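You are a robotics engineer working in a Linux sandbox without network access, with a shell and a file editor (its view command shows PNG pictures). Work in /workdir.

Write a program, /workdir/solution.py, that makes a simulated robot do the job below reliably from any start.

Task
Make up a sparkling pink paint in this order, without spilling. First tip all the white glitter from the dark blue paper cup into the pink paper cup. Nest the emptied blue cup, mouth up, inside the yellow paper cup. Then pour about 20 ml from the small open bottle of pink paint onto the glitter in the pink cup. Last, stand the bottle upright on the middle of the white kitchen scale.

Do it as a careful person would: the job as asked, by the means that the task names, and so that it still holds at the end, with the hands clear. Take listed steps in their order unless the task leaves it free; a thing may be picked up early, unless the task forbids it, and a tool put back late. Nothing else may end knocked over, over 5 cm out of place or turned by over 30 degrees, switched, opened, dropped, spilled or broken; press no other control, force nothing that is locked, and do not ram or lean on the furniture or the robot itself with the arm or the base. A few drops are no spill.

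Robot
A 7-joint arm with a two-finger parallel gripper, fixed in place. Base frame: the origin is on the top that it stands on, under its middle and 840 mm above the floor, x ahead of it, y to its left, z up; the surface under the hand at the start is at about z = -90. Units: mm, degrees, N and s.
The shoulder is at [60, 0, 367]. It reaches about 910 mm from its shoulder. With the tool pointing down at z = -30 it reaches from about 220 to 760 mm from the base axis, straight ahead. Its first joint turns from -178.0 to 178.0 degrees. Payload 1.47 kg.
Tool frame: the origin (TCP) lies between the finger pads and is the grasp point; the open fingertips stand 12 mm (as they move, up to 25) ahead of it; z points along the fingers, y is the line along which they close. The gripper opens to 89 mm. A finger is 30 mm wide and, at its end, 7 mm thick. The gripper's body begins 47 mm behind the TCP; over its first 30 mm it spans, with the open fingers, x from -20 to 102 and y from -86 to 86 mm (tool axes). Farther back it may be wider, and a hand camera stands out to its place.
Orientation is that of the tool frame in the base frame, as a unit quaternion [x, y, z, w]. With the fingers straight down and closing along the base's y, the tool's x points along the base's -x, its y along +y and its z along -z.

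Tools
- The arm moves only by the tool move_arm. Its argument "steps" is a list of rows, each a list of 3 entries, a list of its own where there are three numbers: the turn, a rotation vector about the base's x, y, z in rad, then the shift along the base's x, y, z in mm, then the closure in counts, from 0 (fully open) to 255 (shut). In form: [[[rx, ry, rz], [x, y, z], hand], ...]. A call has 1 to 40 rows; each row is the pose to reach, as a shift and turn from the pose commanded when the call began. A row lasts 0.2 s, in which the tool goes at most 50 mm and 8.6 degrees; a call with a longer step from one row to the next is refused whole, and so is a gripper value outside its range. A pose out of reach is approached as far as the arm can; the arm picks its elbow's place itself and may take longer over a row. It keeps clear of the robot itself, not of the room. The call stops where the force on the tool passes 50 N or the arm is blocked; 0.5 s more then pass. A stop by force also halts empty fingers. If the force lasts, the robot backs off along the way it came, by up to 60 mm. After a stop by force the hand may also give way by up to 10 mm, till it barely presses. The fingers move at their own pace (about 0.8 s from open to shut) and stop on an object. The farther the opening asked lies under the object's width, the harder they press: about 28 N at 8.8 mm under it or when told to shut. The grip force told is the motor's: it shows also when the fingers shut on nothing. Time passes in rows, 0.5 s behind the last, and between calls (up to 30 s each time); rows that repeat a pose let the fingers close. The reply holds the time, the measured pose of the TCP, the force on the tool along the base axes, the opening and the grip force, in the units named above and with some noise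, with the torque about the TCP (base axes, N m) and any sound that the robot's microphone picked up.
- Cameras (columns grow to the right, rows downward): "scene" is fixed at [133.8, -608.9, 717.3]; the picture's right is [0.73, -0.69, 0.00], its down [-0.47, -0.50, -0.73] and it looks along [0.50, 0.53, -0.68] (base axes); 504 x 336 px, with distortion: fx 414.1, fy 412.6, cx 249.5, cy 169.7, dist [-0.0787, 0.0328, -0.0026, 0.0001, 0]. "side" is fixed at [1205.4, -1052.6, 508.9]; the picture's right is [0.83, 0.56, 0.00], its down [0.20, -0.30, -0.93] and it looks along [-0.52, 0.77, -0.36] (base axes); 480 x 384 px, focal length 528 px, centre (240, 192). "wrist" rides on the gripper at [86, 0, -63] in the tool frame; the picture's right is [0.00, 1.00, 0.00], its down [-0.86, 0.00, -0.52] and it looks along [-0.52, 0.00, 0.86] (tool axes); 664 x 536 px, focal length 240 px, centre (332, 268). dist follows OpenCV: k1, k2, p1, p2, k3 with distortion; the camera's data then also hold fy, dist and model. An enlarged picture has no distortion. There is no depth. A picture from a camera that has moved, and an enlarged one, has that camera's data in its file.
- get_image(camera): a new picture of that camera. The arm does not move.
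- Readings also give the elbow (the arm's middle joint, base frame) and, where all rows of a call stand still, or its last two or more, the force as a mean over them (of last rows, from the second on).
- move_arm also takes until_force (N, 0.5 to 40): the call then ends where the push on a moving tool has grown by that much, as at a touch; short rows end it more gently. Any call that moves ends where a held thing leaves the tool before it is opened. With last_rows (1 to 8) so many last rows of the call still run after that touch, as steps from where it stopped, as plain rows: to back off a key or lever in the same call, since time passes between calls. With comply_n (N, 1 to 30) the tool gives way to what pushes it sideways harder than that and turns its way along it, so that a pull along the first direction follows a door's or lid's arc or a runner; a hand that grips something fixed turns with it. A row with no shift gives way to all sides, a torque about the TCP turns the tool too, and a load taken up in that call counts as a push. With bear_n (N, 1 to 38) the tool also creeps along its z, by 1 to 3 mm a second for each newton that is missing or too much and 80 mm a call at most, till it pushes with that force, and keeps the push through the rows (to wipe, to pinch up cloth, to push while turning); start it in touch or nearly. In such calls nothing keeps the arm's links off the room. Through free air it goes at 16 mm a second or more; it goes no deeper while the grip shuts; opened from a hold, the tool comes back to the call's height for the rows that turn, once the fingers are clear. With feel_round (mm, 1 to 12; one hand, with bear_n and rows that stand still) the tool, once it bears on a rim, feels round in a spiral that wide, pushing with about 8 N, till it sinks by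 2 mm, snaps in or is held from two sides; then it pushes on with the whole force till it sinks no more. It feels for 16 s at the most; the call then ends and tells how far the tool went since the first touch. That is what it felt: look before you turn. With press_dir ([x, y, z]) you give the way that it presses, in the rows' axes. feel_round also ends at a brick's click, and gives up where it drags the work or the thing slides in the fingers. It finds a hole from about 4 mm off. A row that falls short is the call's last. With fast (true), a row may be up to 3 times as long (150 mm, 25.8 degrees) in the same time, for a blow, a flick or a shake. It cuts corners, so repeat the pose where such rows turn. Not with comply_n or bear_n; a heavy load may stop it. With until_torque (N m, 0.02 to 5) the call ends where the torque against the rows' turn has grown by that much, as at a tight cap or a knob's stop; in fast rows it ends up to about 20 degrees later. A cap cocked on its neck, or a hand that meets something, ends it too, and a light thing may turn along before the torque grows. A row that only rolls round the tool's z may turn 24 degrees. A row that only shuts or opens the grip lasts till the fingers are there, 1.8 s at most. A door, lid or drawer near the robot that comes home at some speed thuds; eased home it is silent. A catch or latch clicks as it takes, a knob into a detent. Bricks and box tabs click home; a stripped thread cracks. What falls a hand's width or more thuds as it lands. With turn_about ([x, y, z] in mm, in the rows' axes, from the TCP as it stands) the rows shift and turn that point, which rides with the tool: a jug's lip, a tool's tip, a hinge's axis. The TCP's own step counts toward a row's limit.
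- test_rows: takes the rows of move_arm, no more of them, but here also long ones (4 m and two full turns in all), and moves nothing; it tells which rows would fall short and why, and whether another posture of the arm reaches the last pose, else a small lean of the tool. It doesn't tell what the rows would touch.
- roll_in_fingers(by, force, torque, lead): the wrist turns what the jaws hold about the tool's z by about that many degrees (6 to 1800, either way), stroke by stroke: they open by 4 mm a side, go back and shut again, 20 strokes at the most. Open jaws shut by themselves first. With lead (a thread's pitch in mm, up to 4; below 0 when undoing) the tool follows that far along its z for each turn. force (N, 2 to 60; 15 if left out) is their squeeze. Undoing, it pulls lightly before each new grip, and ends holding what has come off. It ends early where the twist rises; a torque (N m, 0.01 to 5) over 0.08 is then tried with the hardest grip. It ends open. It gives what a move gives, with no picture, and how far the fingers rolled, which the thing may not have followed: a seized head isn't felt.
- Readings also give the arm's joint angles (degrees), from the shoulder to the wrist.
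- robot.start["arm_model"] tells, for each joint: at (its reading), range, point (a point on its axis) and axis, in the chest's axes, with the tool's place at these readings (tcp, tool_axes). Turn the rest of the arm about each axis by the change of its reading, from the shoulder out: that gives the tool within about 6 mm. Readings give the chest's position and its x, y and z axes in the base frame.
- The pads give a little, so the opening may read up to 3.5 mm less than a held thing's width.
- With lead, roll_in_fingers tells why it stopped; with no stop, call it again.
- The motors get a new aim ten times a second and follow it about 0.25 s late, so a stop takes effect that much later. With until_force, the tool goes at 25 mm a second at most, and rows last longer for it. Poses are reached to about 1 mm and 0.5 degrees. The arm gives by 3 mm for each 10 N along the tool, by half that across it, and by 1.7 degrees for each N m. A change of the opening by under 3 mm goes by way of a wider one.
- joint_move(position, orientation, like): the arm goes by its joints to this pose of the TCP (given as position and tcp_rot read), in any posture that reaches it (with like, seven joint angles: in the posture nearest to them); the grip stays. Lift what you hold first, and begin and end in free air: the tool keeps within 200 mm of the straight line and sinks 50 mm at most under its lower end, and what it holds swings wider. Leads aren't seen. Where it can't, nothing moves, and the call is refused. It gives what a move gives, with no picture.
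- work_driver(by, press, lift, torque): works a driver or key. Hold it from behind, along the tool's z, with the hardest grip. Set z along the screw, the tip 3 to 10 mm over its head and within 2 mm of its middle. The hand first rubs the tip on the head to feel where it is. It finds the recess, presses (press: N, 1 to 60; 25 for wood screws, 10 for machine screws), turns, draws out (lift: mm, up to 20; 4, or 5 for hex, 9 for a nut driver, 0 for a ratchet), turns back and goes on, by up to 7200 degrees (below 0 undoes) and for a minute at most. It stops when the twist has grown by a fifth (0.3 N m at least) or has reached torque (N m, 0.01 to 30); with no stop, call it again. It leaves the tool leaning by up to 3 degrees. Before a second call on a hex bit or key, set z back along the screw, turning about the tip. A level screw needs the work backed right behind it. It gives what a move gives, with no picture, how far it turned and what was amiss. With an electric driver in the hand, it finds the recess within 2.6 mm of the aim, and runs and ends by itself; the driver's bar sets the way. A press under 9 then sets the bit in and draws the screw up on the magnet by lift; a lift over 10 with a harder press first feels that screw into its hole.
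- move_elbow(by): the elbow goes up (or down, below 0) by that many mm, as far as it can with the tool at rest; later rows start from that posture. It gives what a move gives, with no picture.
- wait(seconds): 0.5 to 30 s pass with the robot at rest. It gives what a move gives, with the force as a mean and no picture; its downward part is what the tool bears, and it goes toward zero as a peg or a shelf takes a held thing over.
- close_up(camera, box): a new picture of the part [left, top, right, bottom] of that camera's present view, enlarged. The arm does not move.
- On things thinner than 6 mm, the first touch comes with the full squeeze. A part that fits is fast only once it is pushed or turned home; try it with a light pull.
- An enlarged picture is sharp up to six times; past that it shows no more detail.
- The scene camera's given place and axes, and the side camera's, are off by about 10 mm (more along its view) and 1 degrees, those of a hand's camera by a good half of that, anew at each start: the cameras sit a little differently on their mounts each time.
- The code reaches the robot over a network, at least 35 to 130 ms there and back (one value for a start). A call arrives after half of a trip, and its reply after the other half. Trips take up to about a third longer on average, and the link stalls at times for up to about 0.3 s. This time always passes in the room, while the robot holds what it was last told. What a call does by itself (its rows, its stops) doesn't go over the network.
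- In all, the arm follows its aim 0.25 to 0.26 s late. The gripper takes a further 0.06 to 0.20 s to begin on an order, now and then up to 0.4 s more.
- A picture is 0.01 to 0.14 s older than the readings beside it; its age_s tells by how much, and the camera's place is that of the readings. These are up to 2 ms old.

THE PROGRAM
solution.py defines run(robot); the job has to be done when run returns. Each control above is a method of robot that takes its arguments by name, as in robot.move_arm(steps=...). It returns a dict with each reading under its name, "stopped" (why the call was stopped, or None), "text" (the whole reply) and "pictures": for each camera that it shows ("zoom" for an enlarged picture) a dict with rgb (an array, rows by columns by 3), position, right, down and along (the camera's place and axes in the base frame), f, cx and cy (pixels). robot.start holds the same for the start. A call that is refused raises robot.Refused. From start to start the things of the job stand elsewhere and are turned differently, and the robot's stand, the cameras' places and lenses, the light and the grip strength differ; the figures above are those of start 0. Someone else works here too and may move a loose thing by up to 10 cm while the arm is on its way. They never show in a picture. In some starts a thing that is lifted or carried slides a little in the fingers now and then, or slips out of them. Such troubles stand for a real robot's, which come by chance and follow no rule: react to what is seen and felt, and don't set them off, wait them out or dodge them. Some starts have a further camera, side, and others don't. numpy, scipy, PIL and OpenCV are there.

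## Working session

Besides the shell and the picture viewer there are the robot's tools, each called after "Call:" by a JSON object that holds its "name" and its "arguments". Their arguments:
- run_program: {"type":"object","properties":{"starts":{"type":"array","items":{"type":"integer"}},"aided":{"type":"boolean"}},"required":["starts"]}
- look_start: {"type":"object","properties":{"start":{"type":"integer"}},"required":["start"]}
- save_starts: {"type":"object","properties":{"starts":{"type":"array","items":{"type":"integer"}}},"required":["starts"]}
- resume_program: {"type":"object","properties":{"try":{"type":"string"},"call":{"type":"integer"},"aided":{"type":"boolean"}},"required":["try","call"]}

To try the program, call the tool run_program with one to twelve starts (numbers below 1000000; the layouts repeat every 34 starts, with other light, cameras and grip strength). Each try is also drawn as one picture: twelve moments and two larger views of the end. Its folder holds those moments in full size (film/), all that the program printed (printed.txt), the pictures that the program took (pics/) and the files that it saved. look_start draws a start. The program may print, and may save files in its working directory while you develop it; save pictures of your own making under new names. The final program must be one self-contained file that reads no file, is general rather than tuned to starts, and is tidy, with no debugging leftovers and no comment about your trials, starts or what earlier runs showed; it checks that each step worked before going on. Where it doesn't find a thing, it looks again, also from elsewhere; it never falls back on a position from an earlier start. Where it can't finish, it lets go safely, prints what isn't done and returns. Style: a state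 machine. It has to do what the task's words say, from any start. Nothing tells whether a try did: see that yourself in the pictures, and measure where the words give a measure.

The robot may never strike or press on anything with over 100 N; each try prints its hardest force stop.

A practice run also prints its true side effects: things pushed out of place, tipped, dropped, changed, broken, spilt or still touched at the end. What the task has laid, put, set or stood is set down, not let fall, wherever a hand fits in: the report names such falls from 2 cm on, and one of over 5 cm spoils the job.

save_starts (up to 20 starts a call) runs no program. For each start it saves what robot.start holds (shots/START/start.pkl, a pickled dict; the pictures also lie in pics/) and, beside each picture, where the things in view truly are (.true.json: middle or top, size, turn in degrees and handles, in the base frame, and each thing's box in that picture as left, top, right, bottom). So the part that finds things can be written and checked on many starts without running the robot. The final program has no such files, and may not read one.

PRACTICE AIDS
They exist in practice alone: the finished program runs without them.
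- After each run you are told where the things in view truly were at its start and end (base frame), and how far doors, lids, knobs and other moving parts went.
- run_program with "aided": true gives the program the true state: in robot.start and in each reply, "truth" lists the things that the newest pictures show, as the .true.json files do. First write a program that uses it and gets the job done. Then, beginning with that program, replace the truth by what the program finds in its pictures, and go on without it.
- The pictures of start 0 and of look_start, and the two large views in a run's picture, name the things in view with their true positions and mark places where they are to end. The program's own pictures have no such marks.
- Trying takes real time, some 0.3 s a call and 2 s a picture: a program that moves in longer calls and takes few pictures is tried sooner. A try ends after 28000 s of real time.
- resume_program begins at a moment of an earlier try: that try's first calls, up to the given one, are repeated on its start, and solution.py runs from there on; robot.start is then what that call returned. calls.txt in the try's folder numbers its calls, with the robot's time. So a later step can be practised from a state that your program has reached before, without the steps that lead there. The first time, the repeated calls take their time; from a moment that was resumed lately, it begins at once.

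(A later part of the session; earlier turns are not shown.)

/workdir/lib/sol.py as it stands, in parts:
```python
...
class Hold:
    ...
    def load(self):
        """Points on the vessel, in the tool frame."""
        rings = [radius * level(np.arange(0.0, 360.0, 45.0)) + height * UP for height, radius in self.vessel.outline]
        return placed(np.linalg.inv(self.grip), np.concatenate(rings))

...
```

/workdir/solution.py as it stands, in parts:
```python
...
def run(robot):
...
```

View /workdir/runs/020_start1/film.png

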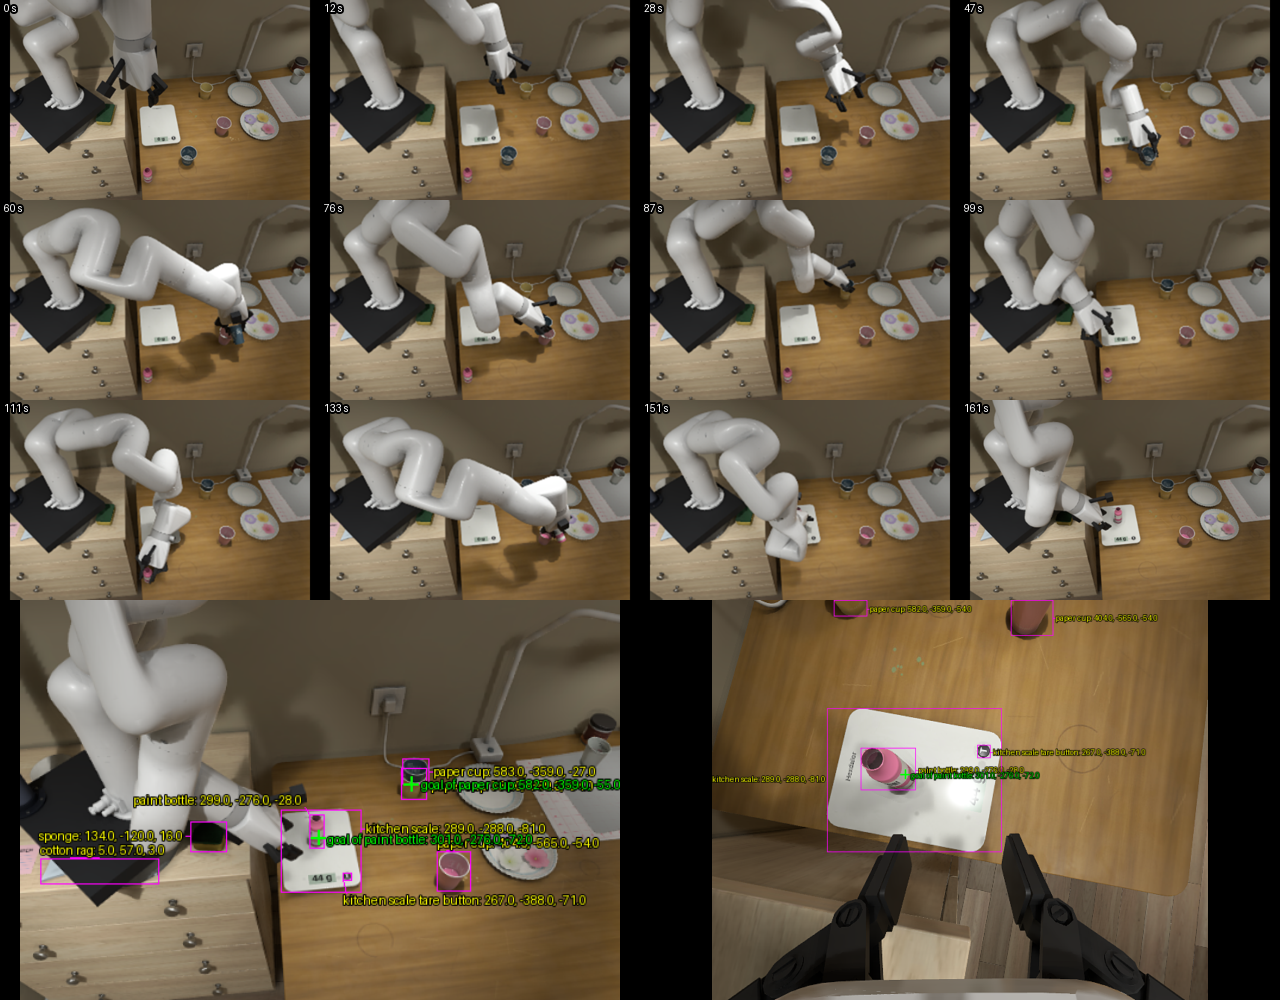

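```bash
cd /workdir; cat tools/sheet.py; python3 tools/sheet.py view/a.png 4 480 runs/020_start2/p0{18,20,22,28,30,33,36,39,41,43,50,53}.jpg 2>&1 || ls runs/020_start2; cat runs/020_start1/log.txt | cut -c1-200 | tail -62
```

```text
import sys,glob
from PIL import Image, ImageDraw
out,cols,w=sys.argv[1],int(sys.argv[2]),int(sys.argv[3]); fs=sys.argv[4:]
ims=[Image.open(f).convert('RGB') for f in fs]
h=int(max(i.height*w/i.width for i in ims))
M=Image.new('RGB',(w*cols,h*((len(ims)+cols-1)//cols)))
for k,(f,im) in enumerate(zip(fs,ims)):
    im=im.resize((w,int(im.height*w/im.width)),Image.LANCZOS); ImageDraw.Draw(im).text((3,3),f.split('/')[-1][:-4],fill=(255,255,0)); M.paste(im,((k%cols)*w,(k//cols)*h))
M.save(out)
 63 take_bottle/take             move1 t=107.5 p=[60.2, -417.7, -41.6] F=[-0.2, 0.5, 0.3] w=60.8 g=0.1 q=[-58, 76, 0, 93, 115, -52, -14]  
 64 take_bottle/take/set_fingers move1 t=108.9 p=[60.2, -417.8, -41.8] F=[-0.3, -0.2, 0.6] w=33.3 g=23.8 q=[-59, 76, 0, 93, 115, -52, -14]  
        truth: bottle[61, -418, -46, 0]
 65 take_bottle/take/wait        wait t=111.5 p=[60.2, -417.8, -41.8] F=[-0.3, -0.7, 1.5] w=33.3 g=23.8 q=[-59, 76, 0, 93, 115, -52, -14]  
 66 take_bottle/take             move3 t=112.6 p=[60.7, -419.5, -27.0] F=[0.7, -1.0, -1.2] w=33.3 g=23.8 q=[-59, 73, 0, 95, 116, -52, -15]  
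        truth: bottle[62, -419, -31, 0]
 67 take_bottle/take             move6 t=114.4 p=[61.0, -418.4, 77.3] F=[-0.2, -1.4, -0.2] w=33.3 g=23.5 q=[-60, 55, 1, 107, 118, -56, -21]  
        truth: bottle[62, -418, 73, 0]
 68 take_bottle/take             PIC wrist
      [costs] best 0.0 of 22/33 
 69 pour_paint/locate/look       move14 t=118.1 p=[342.3, -460.7, 80.0] F=[0.2, 0.2, -0.6] w=33.3 g=23.4 q=[-57, 45, -2, 137, 0, -50, 2]  
        truth: bottle[342, -460, 76, 0]
 70 pour_paint/locate/look       PIC wrist
      [update] pink[ 404.9 -565.   -90.4]
      [costs] best 0.4 of 99/264 [-89.  20.  40.   0.]
 71 pour_paint                   move4 t=120.3 p=[398.2, -560.7, 65.6] F=[0.3, 1.0, 0.0] w=33.3 g=23.9 q=[-67, 56, 2, 111, -20, -35, 4]  
        truth: bottle[397, -560, 61, 0]
 72 pour_paint                   move23 t=125.5 p=[395.5, -598.2, 34.6] F=[0.0, 0.2, 0.1] w=33.3 g=24.4 q=[-97, 73, 48, 80, -68, 38, -88]  
        truth: bottle[394, -602, 33, 55]
 73 pour_paint/stays             PIC wrist
      [update] pink[ 401.5 -565.6  -90.4]
 74 pour_paint                   move14 t=129.1 p=[395.6, -597.4, 35.0] F=[-0.1, -0.3, -0.5] w=33.3 g=23.9 q=[-95, 71, 45, 81, -64, 36, -89]  
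        truth: bottle[394, -601, 33, 55]
 75 pour_paint/wait              wait t=132.7 p=[395.5, -597.5, 35.1] F=[-0.8, 0.4, 0.1] w=33.3 g=23.6 q=[-95, 71, 45, 81, -64, 36, -89]  
 76 pour_paint                   PIC wrist
 77 pour_paint/enlarged          PIC zoom
 78 pour_paint                   move22 t=138.1 p=[398.7, -562.4, 66.5] F=[-0.3, 0.5, 0.2] w=33.3 g=23.5 q=[-69, 56, 5, 111, -19, -34, 1]  
        truth: bottle[398, -562, 62, 0]
      [costs] best 0.0 of 20/33 
 79 pour_paint/look              move3 t=139.3 p=[345.5, -476.6, 80.1] F=[1.2, -0.1, -1.0] w=33.3 g=24.2 q=[-59, 46, 0, 134, 0, -49, 0]  
        truth: bottle[345, -476, 76, 0]
 80 pour_paint/look              PIC wrist
 81 pour_paint/enlarged          PIC zoom
      [costs] best 1.3 of 7/33 
 82 stand_bottle/locate/look     move8 t=141.8 p=[90.5, -367.9, 86.8] F=[-0.3, 0.5, 0.3] w=33.3 g=24.0 q=[-100, 50, -22, 130, -96, -65, 2]  
        truth: bottle[90, -368, 83, 0]
 83 stand_bottle/locate/look     PIC wrist
      [update] pink[ 405.3 -562.5  -90.4] scale[ 298.9 -274.4  -90.4]
      [costs] best 2.6 of 4/11 
 84 stand_bottle/put             move7 t=144.9 p=[300.3, -275.5, 60.7] F=[-0.7, 0.2, -0.2] w=33.3 g=23.6 q=[-74, 54, -11, 120, -109, -58, 4]  
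        truth: bottle[299, -276, 56, 0]
 85 stand_bottle/put             PIC wrist
 86 stand_bottle                 move4 t=146.6 p=[300.1, -274.8, -8.0] F=[0.0, 0.2, 0.7] w=33.3 g=23.3 q=[-76, 66, -9, 113, -105, -56, -1]  
        truth: bottle[299, -275, -12, 0]
 87 stand_bottle                 move13 t=149.1 p=[299.4, -275.4, -23.7] F=[0.2, -0.2, 1.2] w=33.3 g=23.8 q=[-76, 69, -9, 110, -104, -56, -2] stopped in row 10: the force on the tool changed by as muc
        truth: bottle[299, -276, -28, 0]
 88 stand_bottle/let_go/set_fingers move1 t=150.7 p=[299.4, -275.4, -23.7] F=[-0.8, -0.6, -0.5] w=61.0 g=0.0 q=[-76, 69, -9, 110, -104, -56, -2]  
 89 stand_bottle/let_go          move4 t=152.8 p=[253.6, -295.8, 23.0] F=[0.4, -0.8, 0.3] w=61.0 g=0.1 q=[-78, 63, -14, 112, -111, -62, 1]  
 90 stand_bottle/let_go/rise     move3 t=154.2 p=[252.4, -297.3, 90.7] F=[-0.6, 0.2, 0.2] w=61.0 g=0.0 q=[-75, 52, -17, 118, -114, -65, 6]  
      [costs] best 0.7 of 33/99 
 91 stand_bottle/look            move6 t=156.0 p=[154.4, -222.3, 148.3] F=[-0.1, -0.2, 0.4] w=61.0 g=0.1 q=[-84, 12, -36, 169, -101, -42, 0]  
 92 stand_bottle/look            PIC wrist
 93 stand_bottle/enlarged        PIC zoom
      [costs] best 0.1 of 66/99 
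 94 stand_bottle/look            move9 t=158.8 p=[360.3, -486.6, 36.2] F=[1.0, -0.6, 0.3] w=61.0 g=0.0 q=[-52, 48, -10, 125, -12, -29, 15]  
 95 stand_bottle/look            PIC wrist
 96 stand_bottle/enlarged        PIC zoom
      [costs] best 0.8 of 41/99 
 97 stand_bottle/locate/look     move6 t=161.0 p=[186.8, -291.5, 71.4] F=[0.4, 0.1, 0.2] w=61.0 g=0.1 q=[-71, 38, -24, 165, -51, -58, -10]  
 98 stand_bottle/locate/look     PIC wrist
      [update] bottle[ 299.1 -273.5  -72.4]
END real 421 s
```

View /workdir/view/a.png

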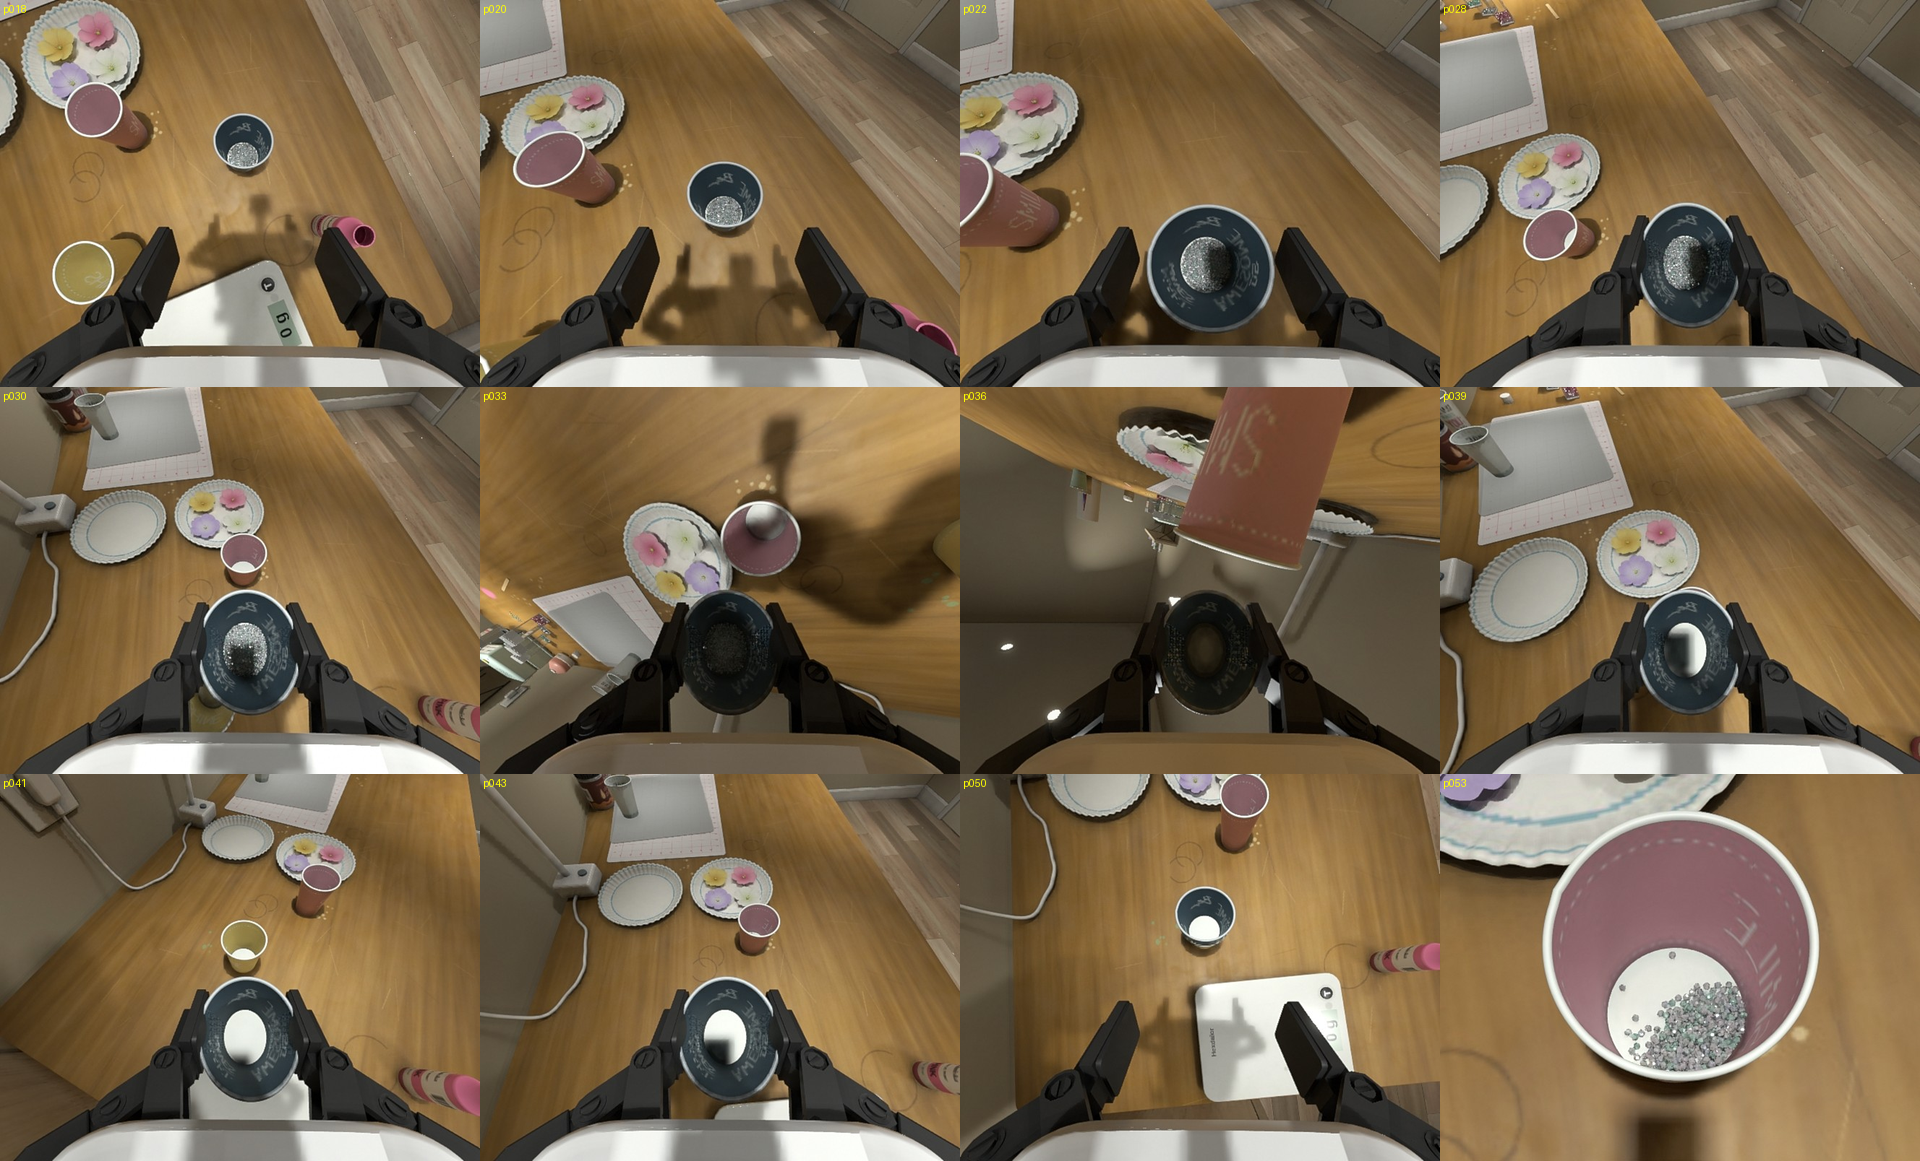

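```bash
cd /workdir; python3 - <<'E'
import pickle,glob
from PIL import Image
ims=[]
for r in (1,2,3,4,7,9):
    P=pickle.load(open(f'runs/020_start{r}/pics.pkl','rb'))
    Z=[p for p in P if p['cam']=='zoom']
    print(r,[(p['n'],p['ctx'],p['pic']['rgb'].shape) for p in Z])
    ims.append([f"runs/020_start{r}/p{Z[k]['n']:03d}.jpg" for k in (0,1,2)])
import subprocess
subprocess.run(['python3','tools/sheet.py','view/a.png','6','320']+[ims[r][k] for k in range(3) for r in range(6)])
E
ls runs/021_start1 runs/023_start1 | head -40
```

```text
1 [(53, 'take_bottle/enlarged', (536, 664, 3)), (77, 'pour_paint/enlarged', (536, 664, 3)), (81, 'pour_paint/enlarged', (536, 664, 3)), (93, 'stand_bottle/enlarged', (536, 664, 3)), (96, 'stand_bottle/enlarged', (536, 664, 3))]
2 [(53, 'take_bottle/enlarged', (536, 664, 3)), (77, 'pour_paint/enlarged', (536, 664, 3)), (81, 'pour_paint/enlarged', (536, 664, 3)), (93, 'stand_bottle/enlarged', (536, 664, 3)), (96, 'stand_bottle/enlarged', (536, 664, 3))]
3 [(52, 'take_bottle/enlarged', (536, 664, 3)), (76, 'pour_paint/enlarged', (536, 664, 3)), (80, 'pour_paint/enlarged', (536, 664, 3)), (92, 'stand_bottle/enlarged', (536, 664, 3)), (95, 'stand_bottle/enlarged', (536, 664, 3))]
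4 [(53, 'take_bottle/enlarged', (536, 664, 3)), (77, 'pour_paint/enlarged', (536, 664, 3)), (81, 'pour_paint/enlarged', (536, 664, 3)), (93, 'stand_bottle/enlarged', (536, 664, 3)), (96, 'stand_bottle/enlarged', (536, 664, 3))]
7 [(52, 'take_bottle/enlarged', (536, 664, 3)), (76, 'pour_paint/enlarged', (536, 664, 3)), (80, 'pour_paint/enlarged', (536, 664, 3)), (92, 'stand_bottle/enlarged', (536, 664, 3)), (95, 'stand_bottle/enlarged', (536, 664, 3))]
9 [(53, 'take_bottle/enlarged', (536, 664, 3)), (77, 'pour_paint/enlarged', (536, 664, 3)), (81, 'pour_paint/enlarged', (536, 664, 3)), (93, 'stand_bottle/enlarged', (536, 664, 3)), (96, 'stand_bottle/enlarged', (536, 664, 3))]
runs/021_start1:
calls.txt
film
film.png
log.txt
pics
printed.txt
solution.py

runs/023_start1:
calls.txt
film
film.png
log.txt
pics
printed.txt
solution.py
```

View /workdir/view/a.png

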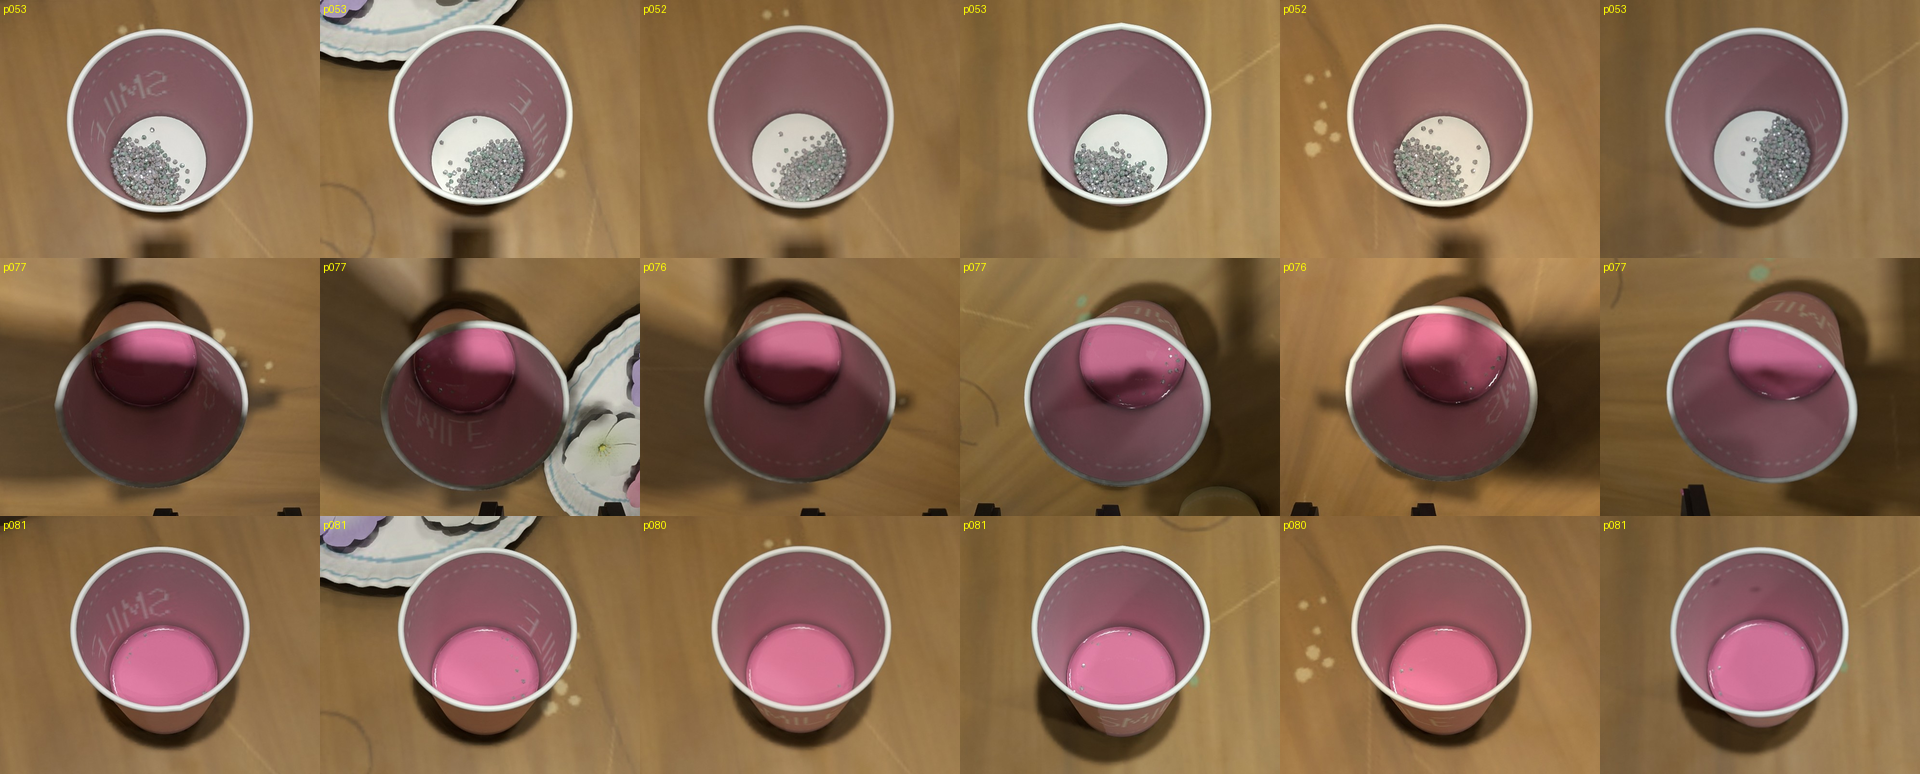

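```bash
cd /workdir; cat solution.py; head -c 2500 runs/023_start1/log.txt; ls runs/023_start1/pics | head; ls runs/022_start1/pics | head
```

```text
import sys; sys.path.insert(0,'/workdir/lib')
import numpy as np, sol as S
def run(robot):
    arm=S.Arm(robot); f=open('log.txt','w')
    T=robot.start['truth']; cups=[t['centre'] for t in T if t['name']=='paper cup']
    az=S.bearing(cups[0])
    arm.move([S.pose(S.at_height(S.SHOULDER+480*S.level(az),300),S.yawed(az-S.bearing(arm.aim[:3,3]))@arm.aim[:3,:3])])
    arm.straighten(S.pose(S.at_height(S.SHOULDER+560*S.level(az),200),S.tool_axes(az,45)))
    def fmt(r): return f"{r['grip_width']}/{r['grasp_force']:.0f}"+(' HEARD '+r['heard'] if 'heard' in r else '')+('S' if r['stopped'] else '')
    def cup(r,ci): return [t for t in r['truth'] if t['name']=='paper cup'][ci]
    for ci in (0,1,2):
        r=robot.wait(seconds=0.5)
        c=cup(r,ci)['centre']
        if not 450<np.hypot(c[0]-60,c[1])<770: continue
        for k in range(3):
            c=cup(r,ci)['centre']; az=S.bearing(c); hold=S.Hold.planned(S.CUP,(36,42,48)[ci],0)
            tool=hold.upright(S.at_height(c,-90),az)
            arm.move([S.shifted(tool@S.pose([0,0,-70]),80*S.UP),tool@S.pose([0,0,-70]),tool],step=30)
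            r=robot.wait(seconds=0.5)
            if cup(r,ci)['centre']==c: break
            print('moved',c,cup(r,ci)['centre'],file=f)
        for rep in range(9):
            counts=((104,119),(119,),(114,))[(rep+ci)%3]; out=[]
            tool=hold.upright(S.at_height(cup(r,ci)['centre'],-90),az); arm.move([tool])
            for count in counts:
                t0=r['t']; r=robot.move_arm(steps=[[[0,0,0],[0,0,0],count]]); out+=['>'+fmt(r)]; ws=[r['grip_width']]
                while len(ws)<10 and (len(ws)<3 or np.ptp(ws[-3:])>0.45):
                    r=robot.wait(seconds=0.5); out.append(fmt(r)); ws.append(r['grip_width'])
            out.append("|")
            r=robot.move_arm(steps=[[[0,0,0],[0,0,z],count] for z in range(5,41,5)]); out.append(fmt(r))
            if not r['stopped']:
                r=robot.move_arm(steps=[[[0,0,0],[10*np.sin(a),8*np.sin(2*a),40*np.sin(a/2)],count] for a in np.linspace(0,2*np.pi,11)[1:]]); out.append(fmt(r))
            print(ci,'+'.join(map(str,counts)),*out,'z',cup(r,ci)['centre'][2],r['position'][2],'tilt',cup(r,ci).get('tilt'),file=f,flush=True)
            arm.note(r); arm.aim=arm.pose; arm.closure=count
            if r['stopped']:
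                arm.set_fingers(0)
            else:
                robot.move_arm(steps=[[[0,0,0],[0,0,-z],count] for z in (15,30,38)]+[[[0,0,0],[0,0,-38],0]])
            r=robot.wait(seconds=0.5); arm.note(r); arm.aim=arm.pose; arm.closure=0
            if cup(r,ci).get('tilt',0)>10 or any('HEARD' in o for o in out): break
        arm.move([tool@S.pose([0,0,-70]),S.shifted(tool@S.pose([0,0,-70]),80*S.UP)])
0 104+119 >55.6/1S 68.0/0 51.7/3 51.7/2 51.7/3 >48.8/5 48.8/6 48.8/5 | 48.8/5 48.8/5 z -15.0 12.8 tilt 0
0 119 >48.5/7 52.0/0 50.0/0 50.6/8 51.0/0 HEARD crack 46.2/0 46.9/11 48.9/7 48.9/4 51.4/7 | 48.7/1S z -53.0 -7.1 tilt 0
1 119 >50.5/14 50.5/0 HEARD crack 45.2/0 48.0/2 50.8/8 44.6/0 48.9/4 51.9/9 47.1/0 46.7/16 | 49.3/4S z -54.0 -21.5 tilt 0
2 114 >51.4/6 50.7/4 50.7/5 50.7/5 | 50.7/4 50.7/4 z -16.0 14.0 tilt 1
2 104+119 >56.1/7S 53.6/2 53.6/2 53.6/2 >48.8/6 49.7/5 48.8/5 49.4/5 49.4/5 49.4/5 | 49.4/4 49.4/4 z -15.0 12.7 tilt 0
2 119 >50.2/7 49.2/5 49.2/4 49.2/5 | 49.2/5 49.2/4 z -17.0 13.0 tilt 0
2 114 >50.3/4 52.3/1 HEARD crack 45.5/0 49.6/5 52.7/7 52.6/0 64.0/0 45.4/0 49.9/5 50.2/1 | 50.2/2S z -54.0 -26.3 tilt 0
000_scene.json
000_scene.png
000_side.json
000_side.png
000_wrist.json
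000_wrist.png
000_scene.json
000_scene.png
000_side.json
000_side.png
000_wrist.json
000_wrist.png
```

```bash
cd /workdir; cat runs/022_start*/log.txt | cut -c1-170 | awk 'NR%4==0' | head -50; echo; cat runs/022_start*/log.txt | grep -v 'z -1[0-9]\.0' | cut -c1-200 | head -30
```

```text
0 107 52.8/1S 52.8/1 52.8/1 | 52.8/1 52.8/1 z -15.0 13.3 tilt 0
0 107 51.2/0 52.3/1 52.3/1 52.3/1 | 52.3/1S z -54.0 -26.2 tilt 0
1 107 53.2/5S 52.0/0 49.6/17 52.3/2 52.3/2 52.3/2 | 52.3/2 52.3/1 z -15.0 13.4 tilt 0
1 107 48.7/17 52.5/2 52.5/1 52.5/1 | 52.5/2 52.5/2 z -14.0 14.1 tilt 0
2 107 51.1/6 50.0/3 50.0/4 50.0/3 | 50.0/3 50.0/3 z -14.0 15.2 tilt 0
2 107 50.4/17 51.9/6 54.1/5 65.8/1 51.6/2 51.6/2 51.6/1 | 51.6/2 51.6/2 z -16.0 13.3 tilt 0
0 107 48.9/0 52.7/3 52.7/3 52.7/2 | 52.7/2 52.7/3 z -16.0 12.9 tilt 1
0 107 53.7/7S 52.4/2 52.4/2 52.4/2 | 52.4/2 52.4/2 z -14.0 13.1 tilt 0
1 107 52.3/3 52.3/3 52.3/3 | 52.3/3 52.3/3 z -15.0 14.8 tilt 0
1 107 51.4/0 51.4/0 51.4/0 | 51.4/0 51.4/0 z -64.0 14.4 tilt 83
2 107 52.8/2 52.5/2 52.5/2 | 52.5/2 52.5/2 z -15.0 13.3 tilt 0
2 107 53.5/0 52.8/4 52.4/2 52.4/2 | 52.4/2 52.4/2 z -14.0 15.2 tilt 0
0 107 51.9/3 51.9/2 51.9/2 | 51.9/2 51.9/2 z -15.0 13.5 tilt 0
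0 107 52.5/2S 52.5/2 52.5/2 | 52.5/2 52.5/2 z -14.0 12.7 tilt 0
1 107 52.9/1S 66.2/0 51.9/2 51.9/2 51.9/2 | 51.9/2 51.9/2 z -16.0 12.7 tilt 0
1 107 52.8/1S 52.5/2 52.5/1 | 52.5/1 52.5/2 z -14.0 13.6 tilt 0
2 107 52.0/2S 52.0/1 52.0/2 | 52.0/1 52.0/1 z -14.0 13.5 tilt 0
2 107 52.0/2S 51.5/1 51.5/1 51.5/1 | 51.5/1 51.5/1 z -15.0 12.8 tilt 0
0 107 52.6/2S 52.6/2 52.6/1 | 52.6/1 52.6/1 z -15.0 12.7 tilt 0
0 107 52.3/2S 52.3/2 52.3/1 | 52.3/1 52.3/1 z -14.0 15.0 tilt 0
1 107 51.9/3 51.8/1 51.8/1 | 51.8/1S z -62.0 -22.4 tilt 78
2 107 53.5/6S 52.4/4 52.4/4 52.4/4 | 51.9/4 51.9/3 z -17.0 11.3 tilt 0
2 107 53.0/3S 52.3/1 52.3/2 52.3/2 | 52.3/1 52.3/1 z -15.0 13.1 tilt 0
0 107 52.8/2S 66.5/0 52.3/2 52.3/2 52.3/2 | 52.3/2 52.3/2 z -14.0 13.3 tilt 0
0 107 52.3/2 52.3/2 52.3/2 | 52.3/2 52.3/2 z -16.0 13.5 tilt 0
1 107 51.5/3 51.5/3 51.5/3 | 51.5/3 51.5/3 z -14.0 14.8 tilt 0
1 107 53.3/5S 52.6/3 52.6/2 52.6/2 | 51.2/0 51.2/0 z -54.0 12.7 tilt 0
2 107 52.1/1S 52.1/1 52.1/2 | 52.1/1 52.1/1 z -13.0 15.3 tilt 0
2 107 50.4/2 50.4/2 50.4/2 | 50.4/2 50.4/2 z -13.0 15.3 tilt 1
0 107 52.1/3 52.1/3 52.1/3 | 52.1/3 52.1/3 z -14.0 15.4 tilt 0
0 107 47.7/15 51.3/8 53.6/4 51.7/2 51.7/2 51.7/2 | 53.2/1 51.7/0S z -53.0 50.9 tilt 5
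1 107 52.3/3 52.3/3 52.3/3 | 52.2/2 52.4/3 z -15.0 14.2 tilt 0
1 107 52.3/3 52.3/3 52.3/3 | 51.7/2S z -6.0 10.5 tilt 27
2 107 52.8/4 62.2/0 51.8/5 52.5/3 52.5/2 52.5/3 | 52.5/2 52.5/2 z -14.0 14.9 tilt 0
2 107 51.5/3 52.1/3 52.1/4 52.1/4 | 51.8/3 51.8/3 z -15.0 13.3 tilt 1
0 107 52.8/2 52.8/2 52.8/2 | 52.8/2 52.8/2 z -15.0 13.1 tilt 0
0 107 53.3/3 53.3/2 53.3/2 | 52.8/3 52.8/2 z -13.0 14.4 tilt 0
1 107 53.5/4 53.1/3 53.1/3 | 53.1/3 53.1/2 z -15.0 14.4 tilt 0
1 107 53.2/3 53.2/3 53.2/3 | 53.1/2 53.1/2 z -15.0 13.3 tilt 0
2 107 53.1/3 53.1/2 53.1/3 | 53.1/2 53.1/2 z -15.0 13.7 tilt 0
2 107 53.2/3 53.2/3 53.2/3 | 52.7/3 52.7/3 z -14.0 15.0 tilt 1
0 107 53.4/4 53.0/3 53.0/2 | 53.0/3 53.0/3 z -15.0 14.1 tilt 0
0 107 52.7/2 52.7/3 52.7/3 | 52.9/2 52.9/2 z -13.0 16.3 tilt 0
1 107 53.1/5 52.5/3 53.3/3 52.7/3 52.7/3 52.7/4 | 52.7/4 52.7/3 z -16.0 12.3 tilt 0
1 107 53.3/3 53.3/2 53.3/2 | 52.7/2 52.7/2 z -14.0 14.8 tilt 0
2 107 52.9/3 52.9/3 52.9/3 | 52.9/3 52.9/2 z -15.0 15.3 tilt 0
2 107 53.4/3 53.4/3 53.4/3 | 52.6/2 52.6/2 z -15.0 14.1 tilt 0

0 107 51.2/0 52.3/1 52.3/1 52.3/1 | 52.3/1S z -54.0 -26.2 tilt 0
1 104 51.0/14 53.7/1 53.7/1 53.7/1 | 53.7/1S z -54.0 -26.1 tilt 0
2 104 49.4/14 50.9/17 53.2/2 53.2/2 53.2/2 | 53.2/1S z -54.0 -24.7 tilt 0
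2 104 51.4/14 53.4/1 53.4/1 53.4/1 | 53.4/1S z -54.0 -26.6 tilt 0
0 107 54.6/5S 52.2/2 52.2/3 52.2/3 | 51.6/0S z -54.0 12.2 tilt 0
1 104 53.9/2 53.6/2 53.6/2 | 53.6/2 52.4/0 z -64.0 14.7 tilt 83
1 107 51.7/0 51.7/0 51.7/0 | 51.7/0 51.7/0 z -64.0 14.5 tilt 83
1 104 52.8/0 52.8/0 52.8/0 | 52.8/0 52.8/0 z -64.0 13.4 tilt 83
1 107 51.4/0 51.4/0 51.4/0 | 51.4/0 51.4/0 z -64.0 14.4 tilt 83
1 104 51.6/13 53.3/2 53.3/1 53.3/2 | 53.3/1S z -54.0 -26.3 tilt 0
2 104 66.0/0 48.1/13 53.1/2 53.1/1 53.1/1 | 53.1/2S z -54.0 -26.3 tilt 0
0 104 52.3/0 53.0/1 53.0/1 53.0/1 | 53.0/1S z -54.0 -27.3 tilt 0
1 107 53.4/5S 52.6/3 52.6/2 52.6/2 | 51.0/0 51.0/0 z -54.0 13.5 tilt 0
1 104 53.1/0 53.5/1 53.5/1 | 52.8/0 52.8/0 z -54.0 12.8 tilt 0
1 107 51.9/3 51.8/1 51.8/1 | 51.8/1S z -62.0 -22.4 tilt 78
1 107 53.3/5S 52.6/3 52.6/2 52.6/2 | 51.2/0 51.2/0 z -54.0 12.7 tilt 0
0 107 47.7/15 51.3/8 53.6/4 51.7/2 51.7/2 51.7/2 | 53.2/1 51.7/0S z -53.0 50.9 tilt 5
1 107 52.3/3 52.3/3 52.3/3 | 51.7/2S z -6.0 10.5 tilt 27
moved [581.0, -358.0, -54.0] [540.0, -414.0, -49.0]
moved [540.0, -414.0, -49.0] [533.0, -423.0, -54.0]
1 104 53.9/2 53.3/2 53.9/2 53.8/2 53.8/2 | 53.8/2 52.8/0 z -53.0 12.6 tilt 3
```

```bash
cd /workdir; python3 - <<'E'
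import json,glob,collections,numpy as np
D=collections.defaultdict(list)
for s in range(24):
    T={}
    for f in glob.glob(f'shots/{s}/pics/*.true.json'):
        J=json.load(open(f)); J=J if isinstance(J,list) else J.get('things',J)
        for t in J: T[(t['name'],tuple(t.get('centre',t.get('top',[0]))))]=t
    cups=[np.array(t['centre']) for t in T.values() if t['name']=='paper cup']
    for t in T.values():
        if 'centre' in t and cups: D[t['name']].append((min(np.hypot(*(np.array(t['centre'])-c)[:2]) for c in cups),t['centre'][2],t.get('size')))
for n,v in D.items(): print(n,len(v),'min dist to a cup %.0f'%min(x[0] for x in v),'z',v[0][1],v[0][2])
E
```

```text
paper cup 72 min dist to a cup 0 z -54.0 [61.0, 61.0, 71.0]
paint bottle 24 min dist to a cup 98 z -46.0 [34.0, 34.0, 88.0]
sponge 20 min dist to a cup 293 z 16.0 None
kitchen scale 12 min dist to a cup 162 z -81.0 [170.0, 220.0, 18.0]
kitchen scale tare button 11 min dist to a cup 104 z -71.0 None
lamp plug 12 min dist to a cup 100 z 70.0 [30.0, 36.0, 43.0]
lamp cord 2 min dist to a cup 134 z -65.0 None
```

```bash
cd /workdir; ls runs/020_start2/film; python3 tools/sheet.py view/a.png 3 640 runs/020_start2/p036.jpg runs/020_start2/film/*0[45]* 2>&1 | tail -1
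```

```text
00_0s.png
01_13s.png
02_27s.png
03_42s.png
04_56s.png
05_74s.png
06_86s.png
07_102s.png
08_116s.png
09_130s.png
10_146s.png
11_158s.png
```

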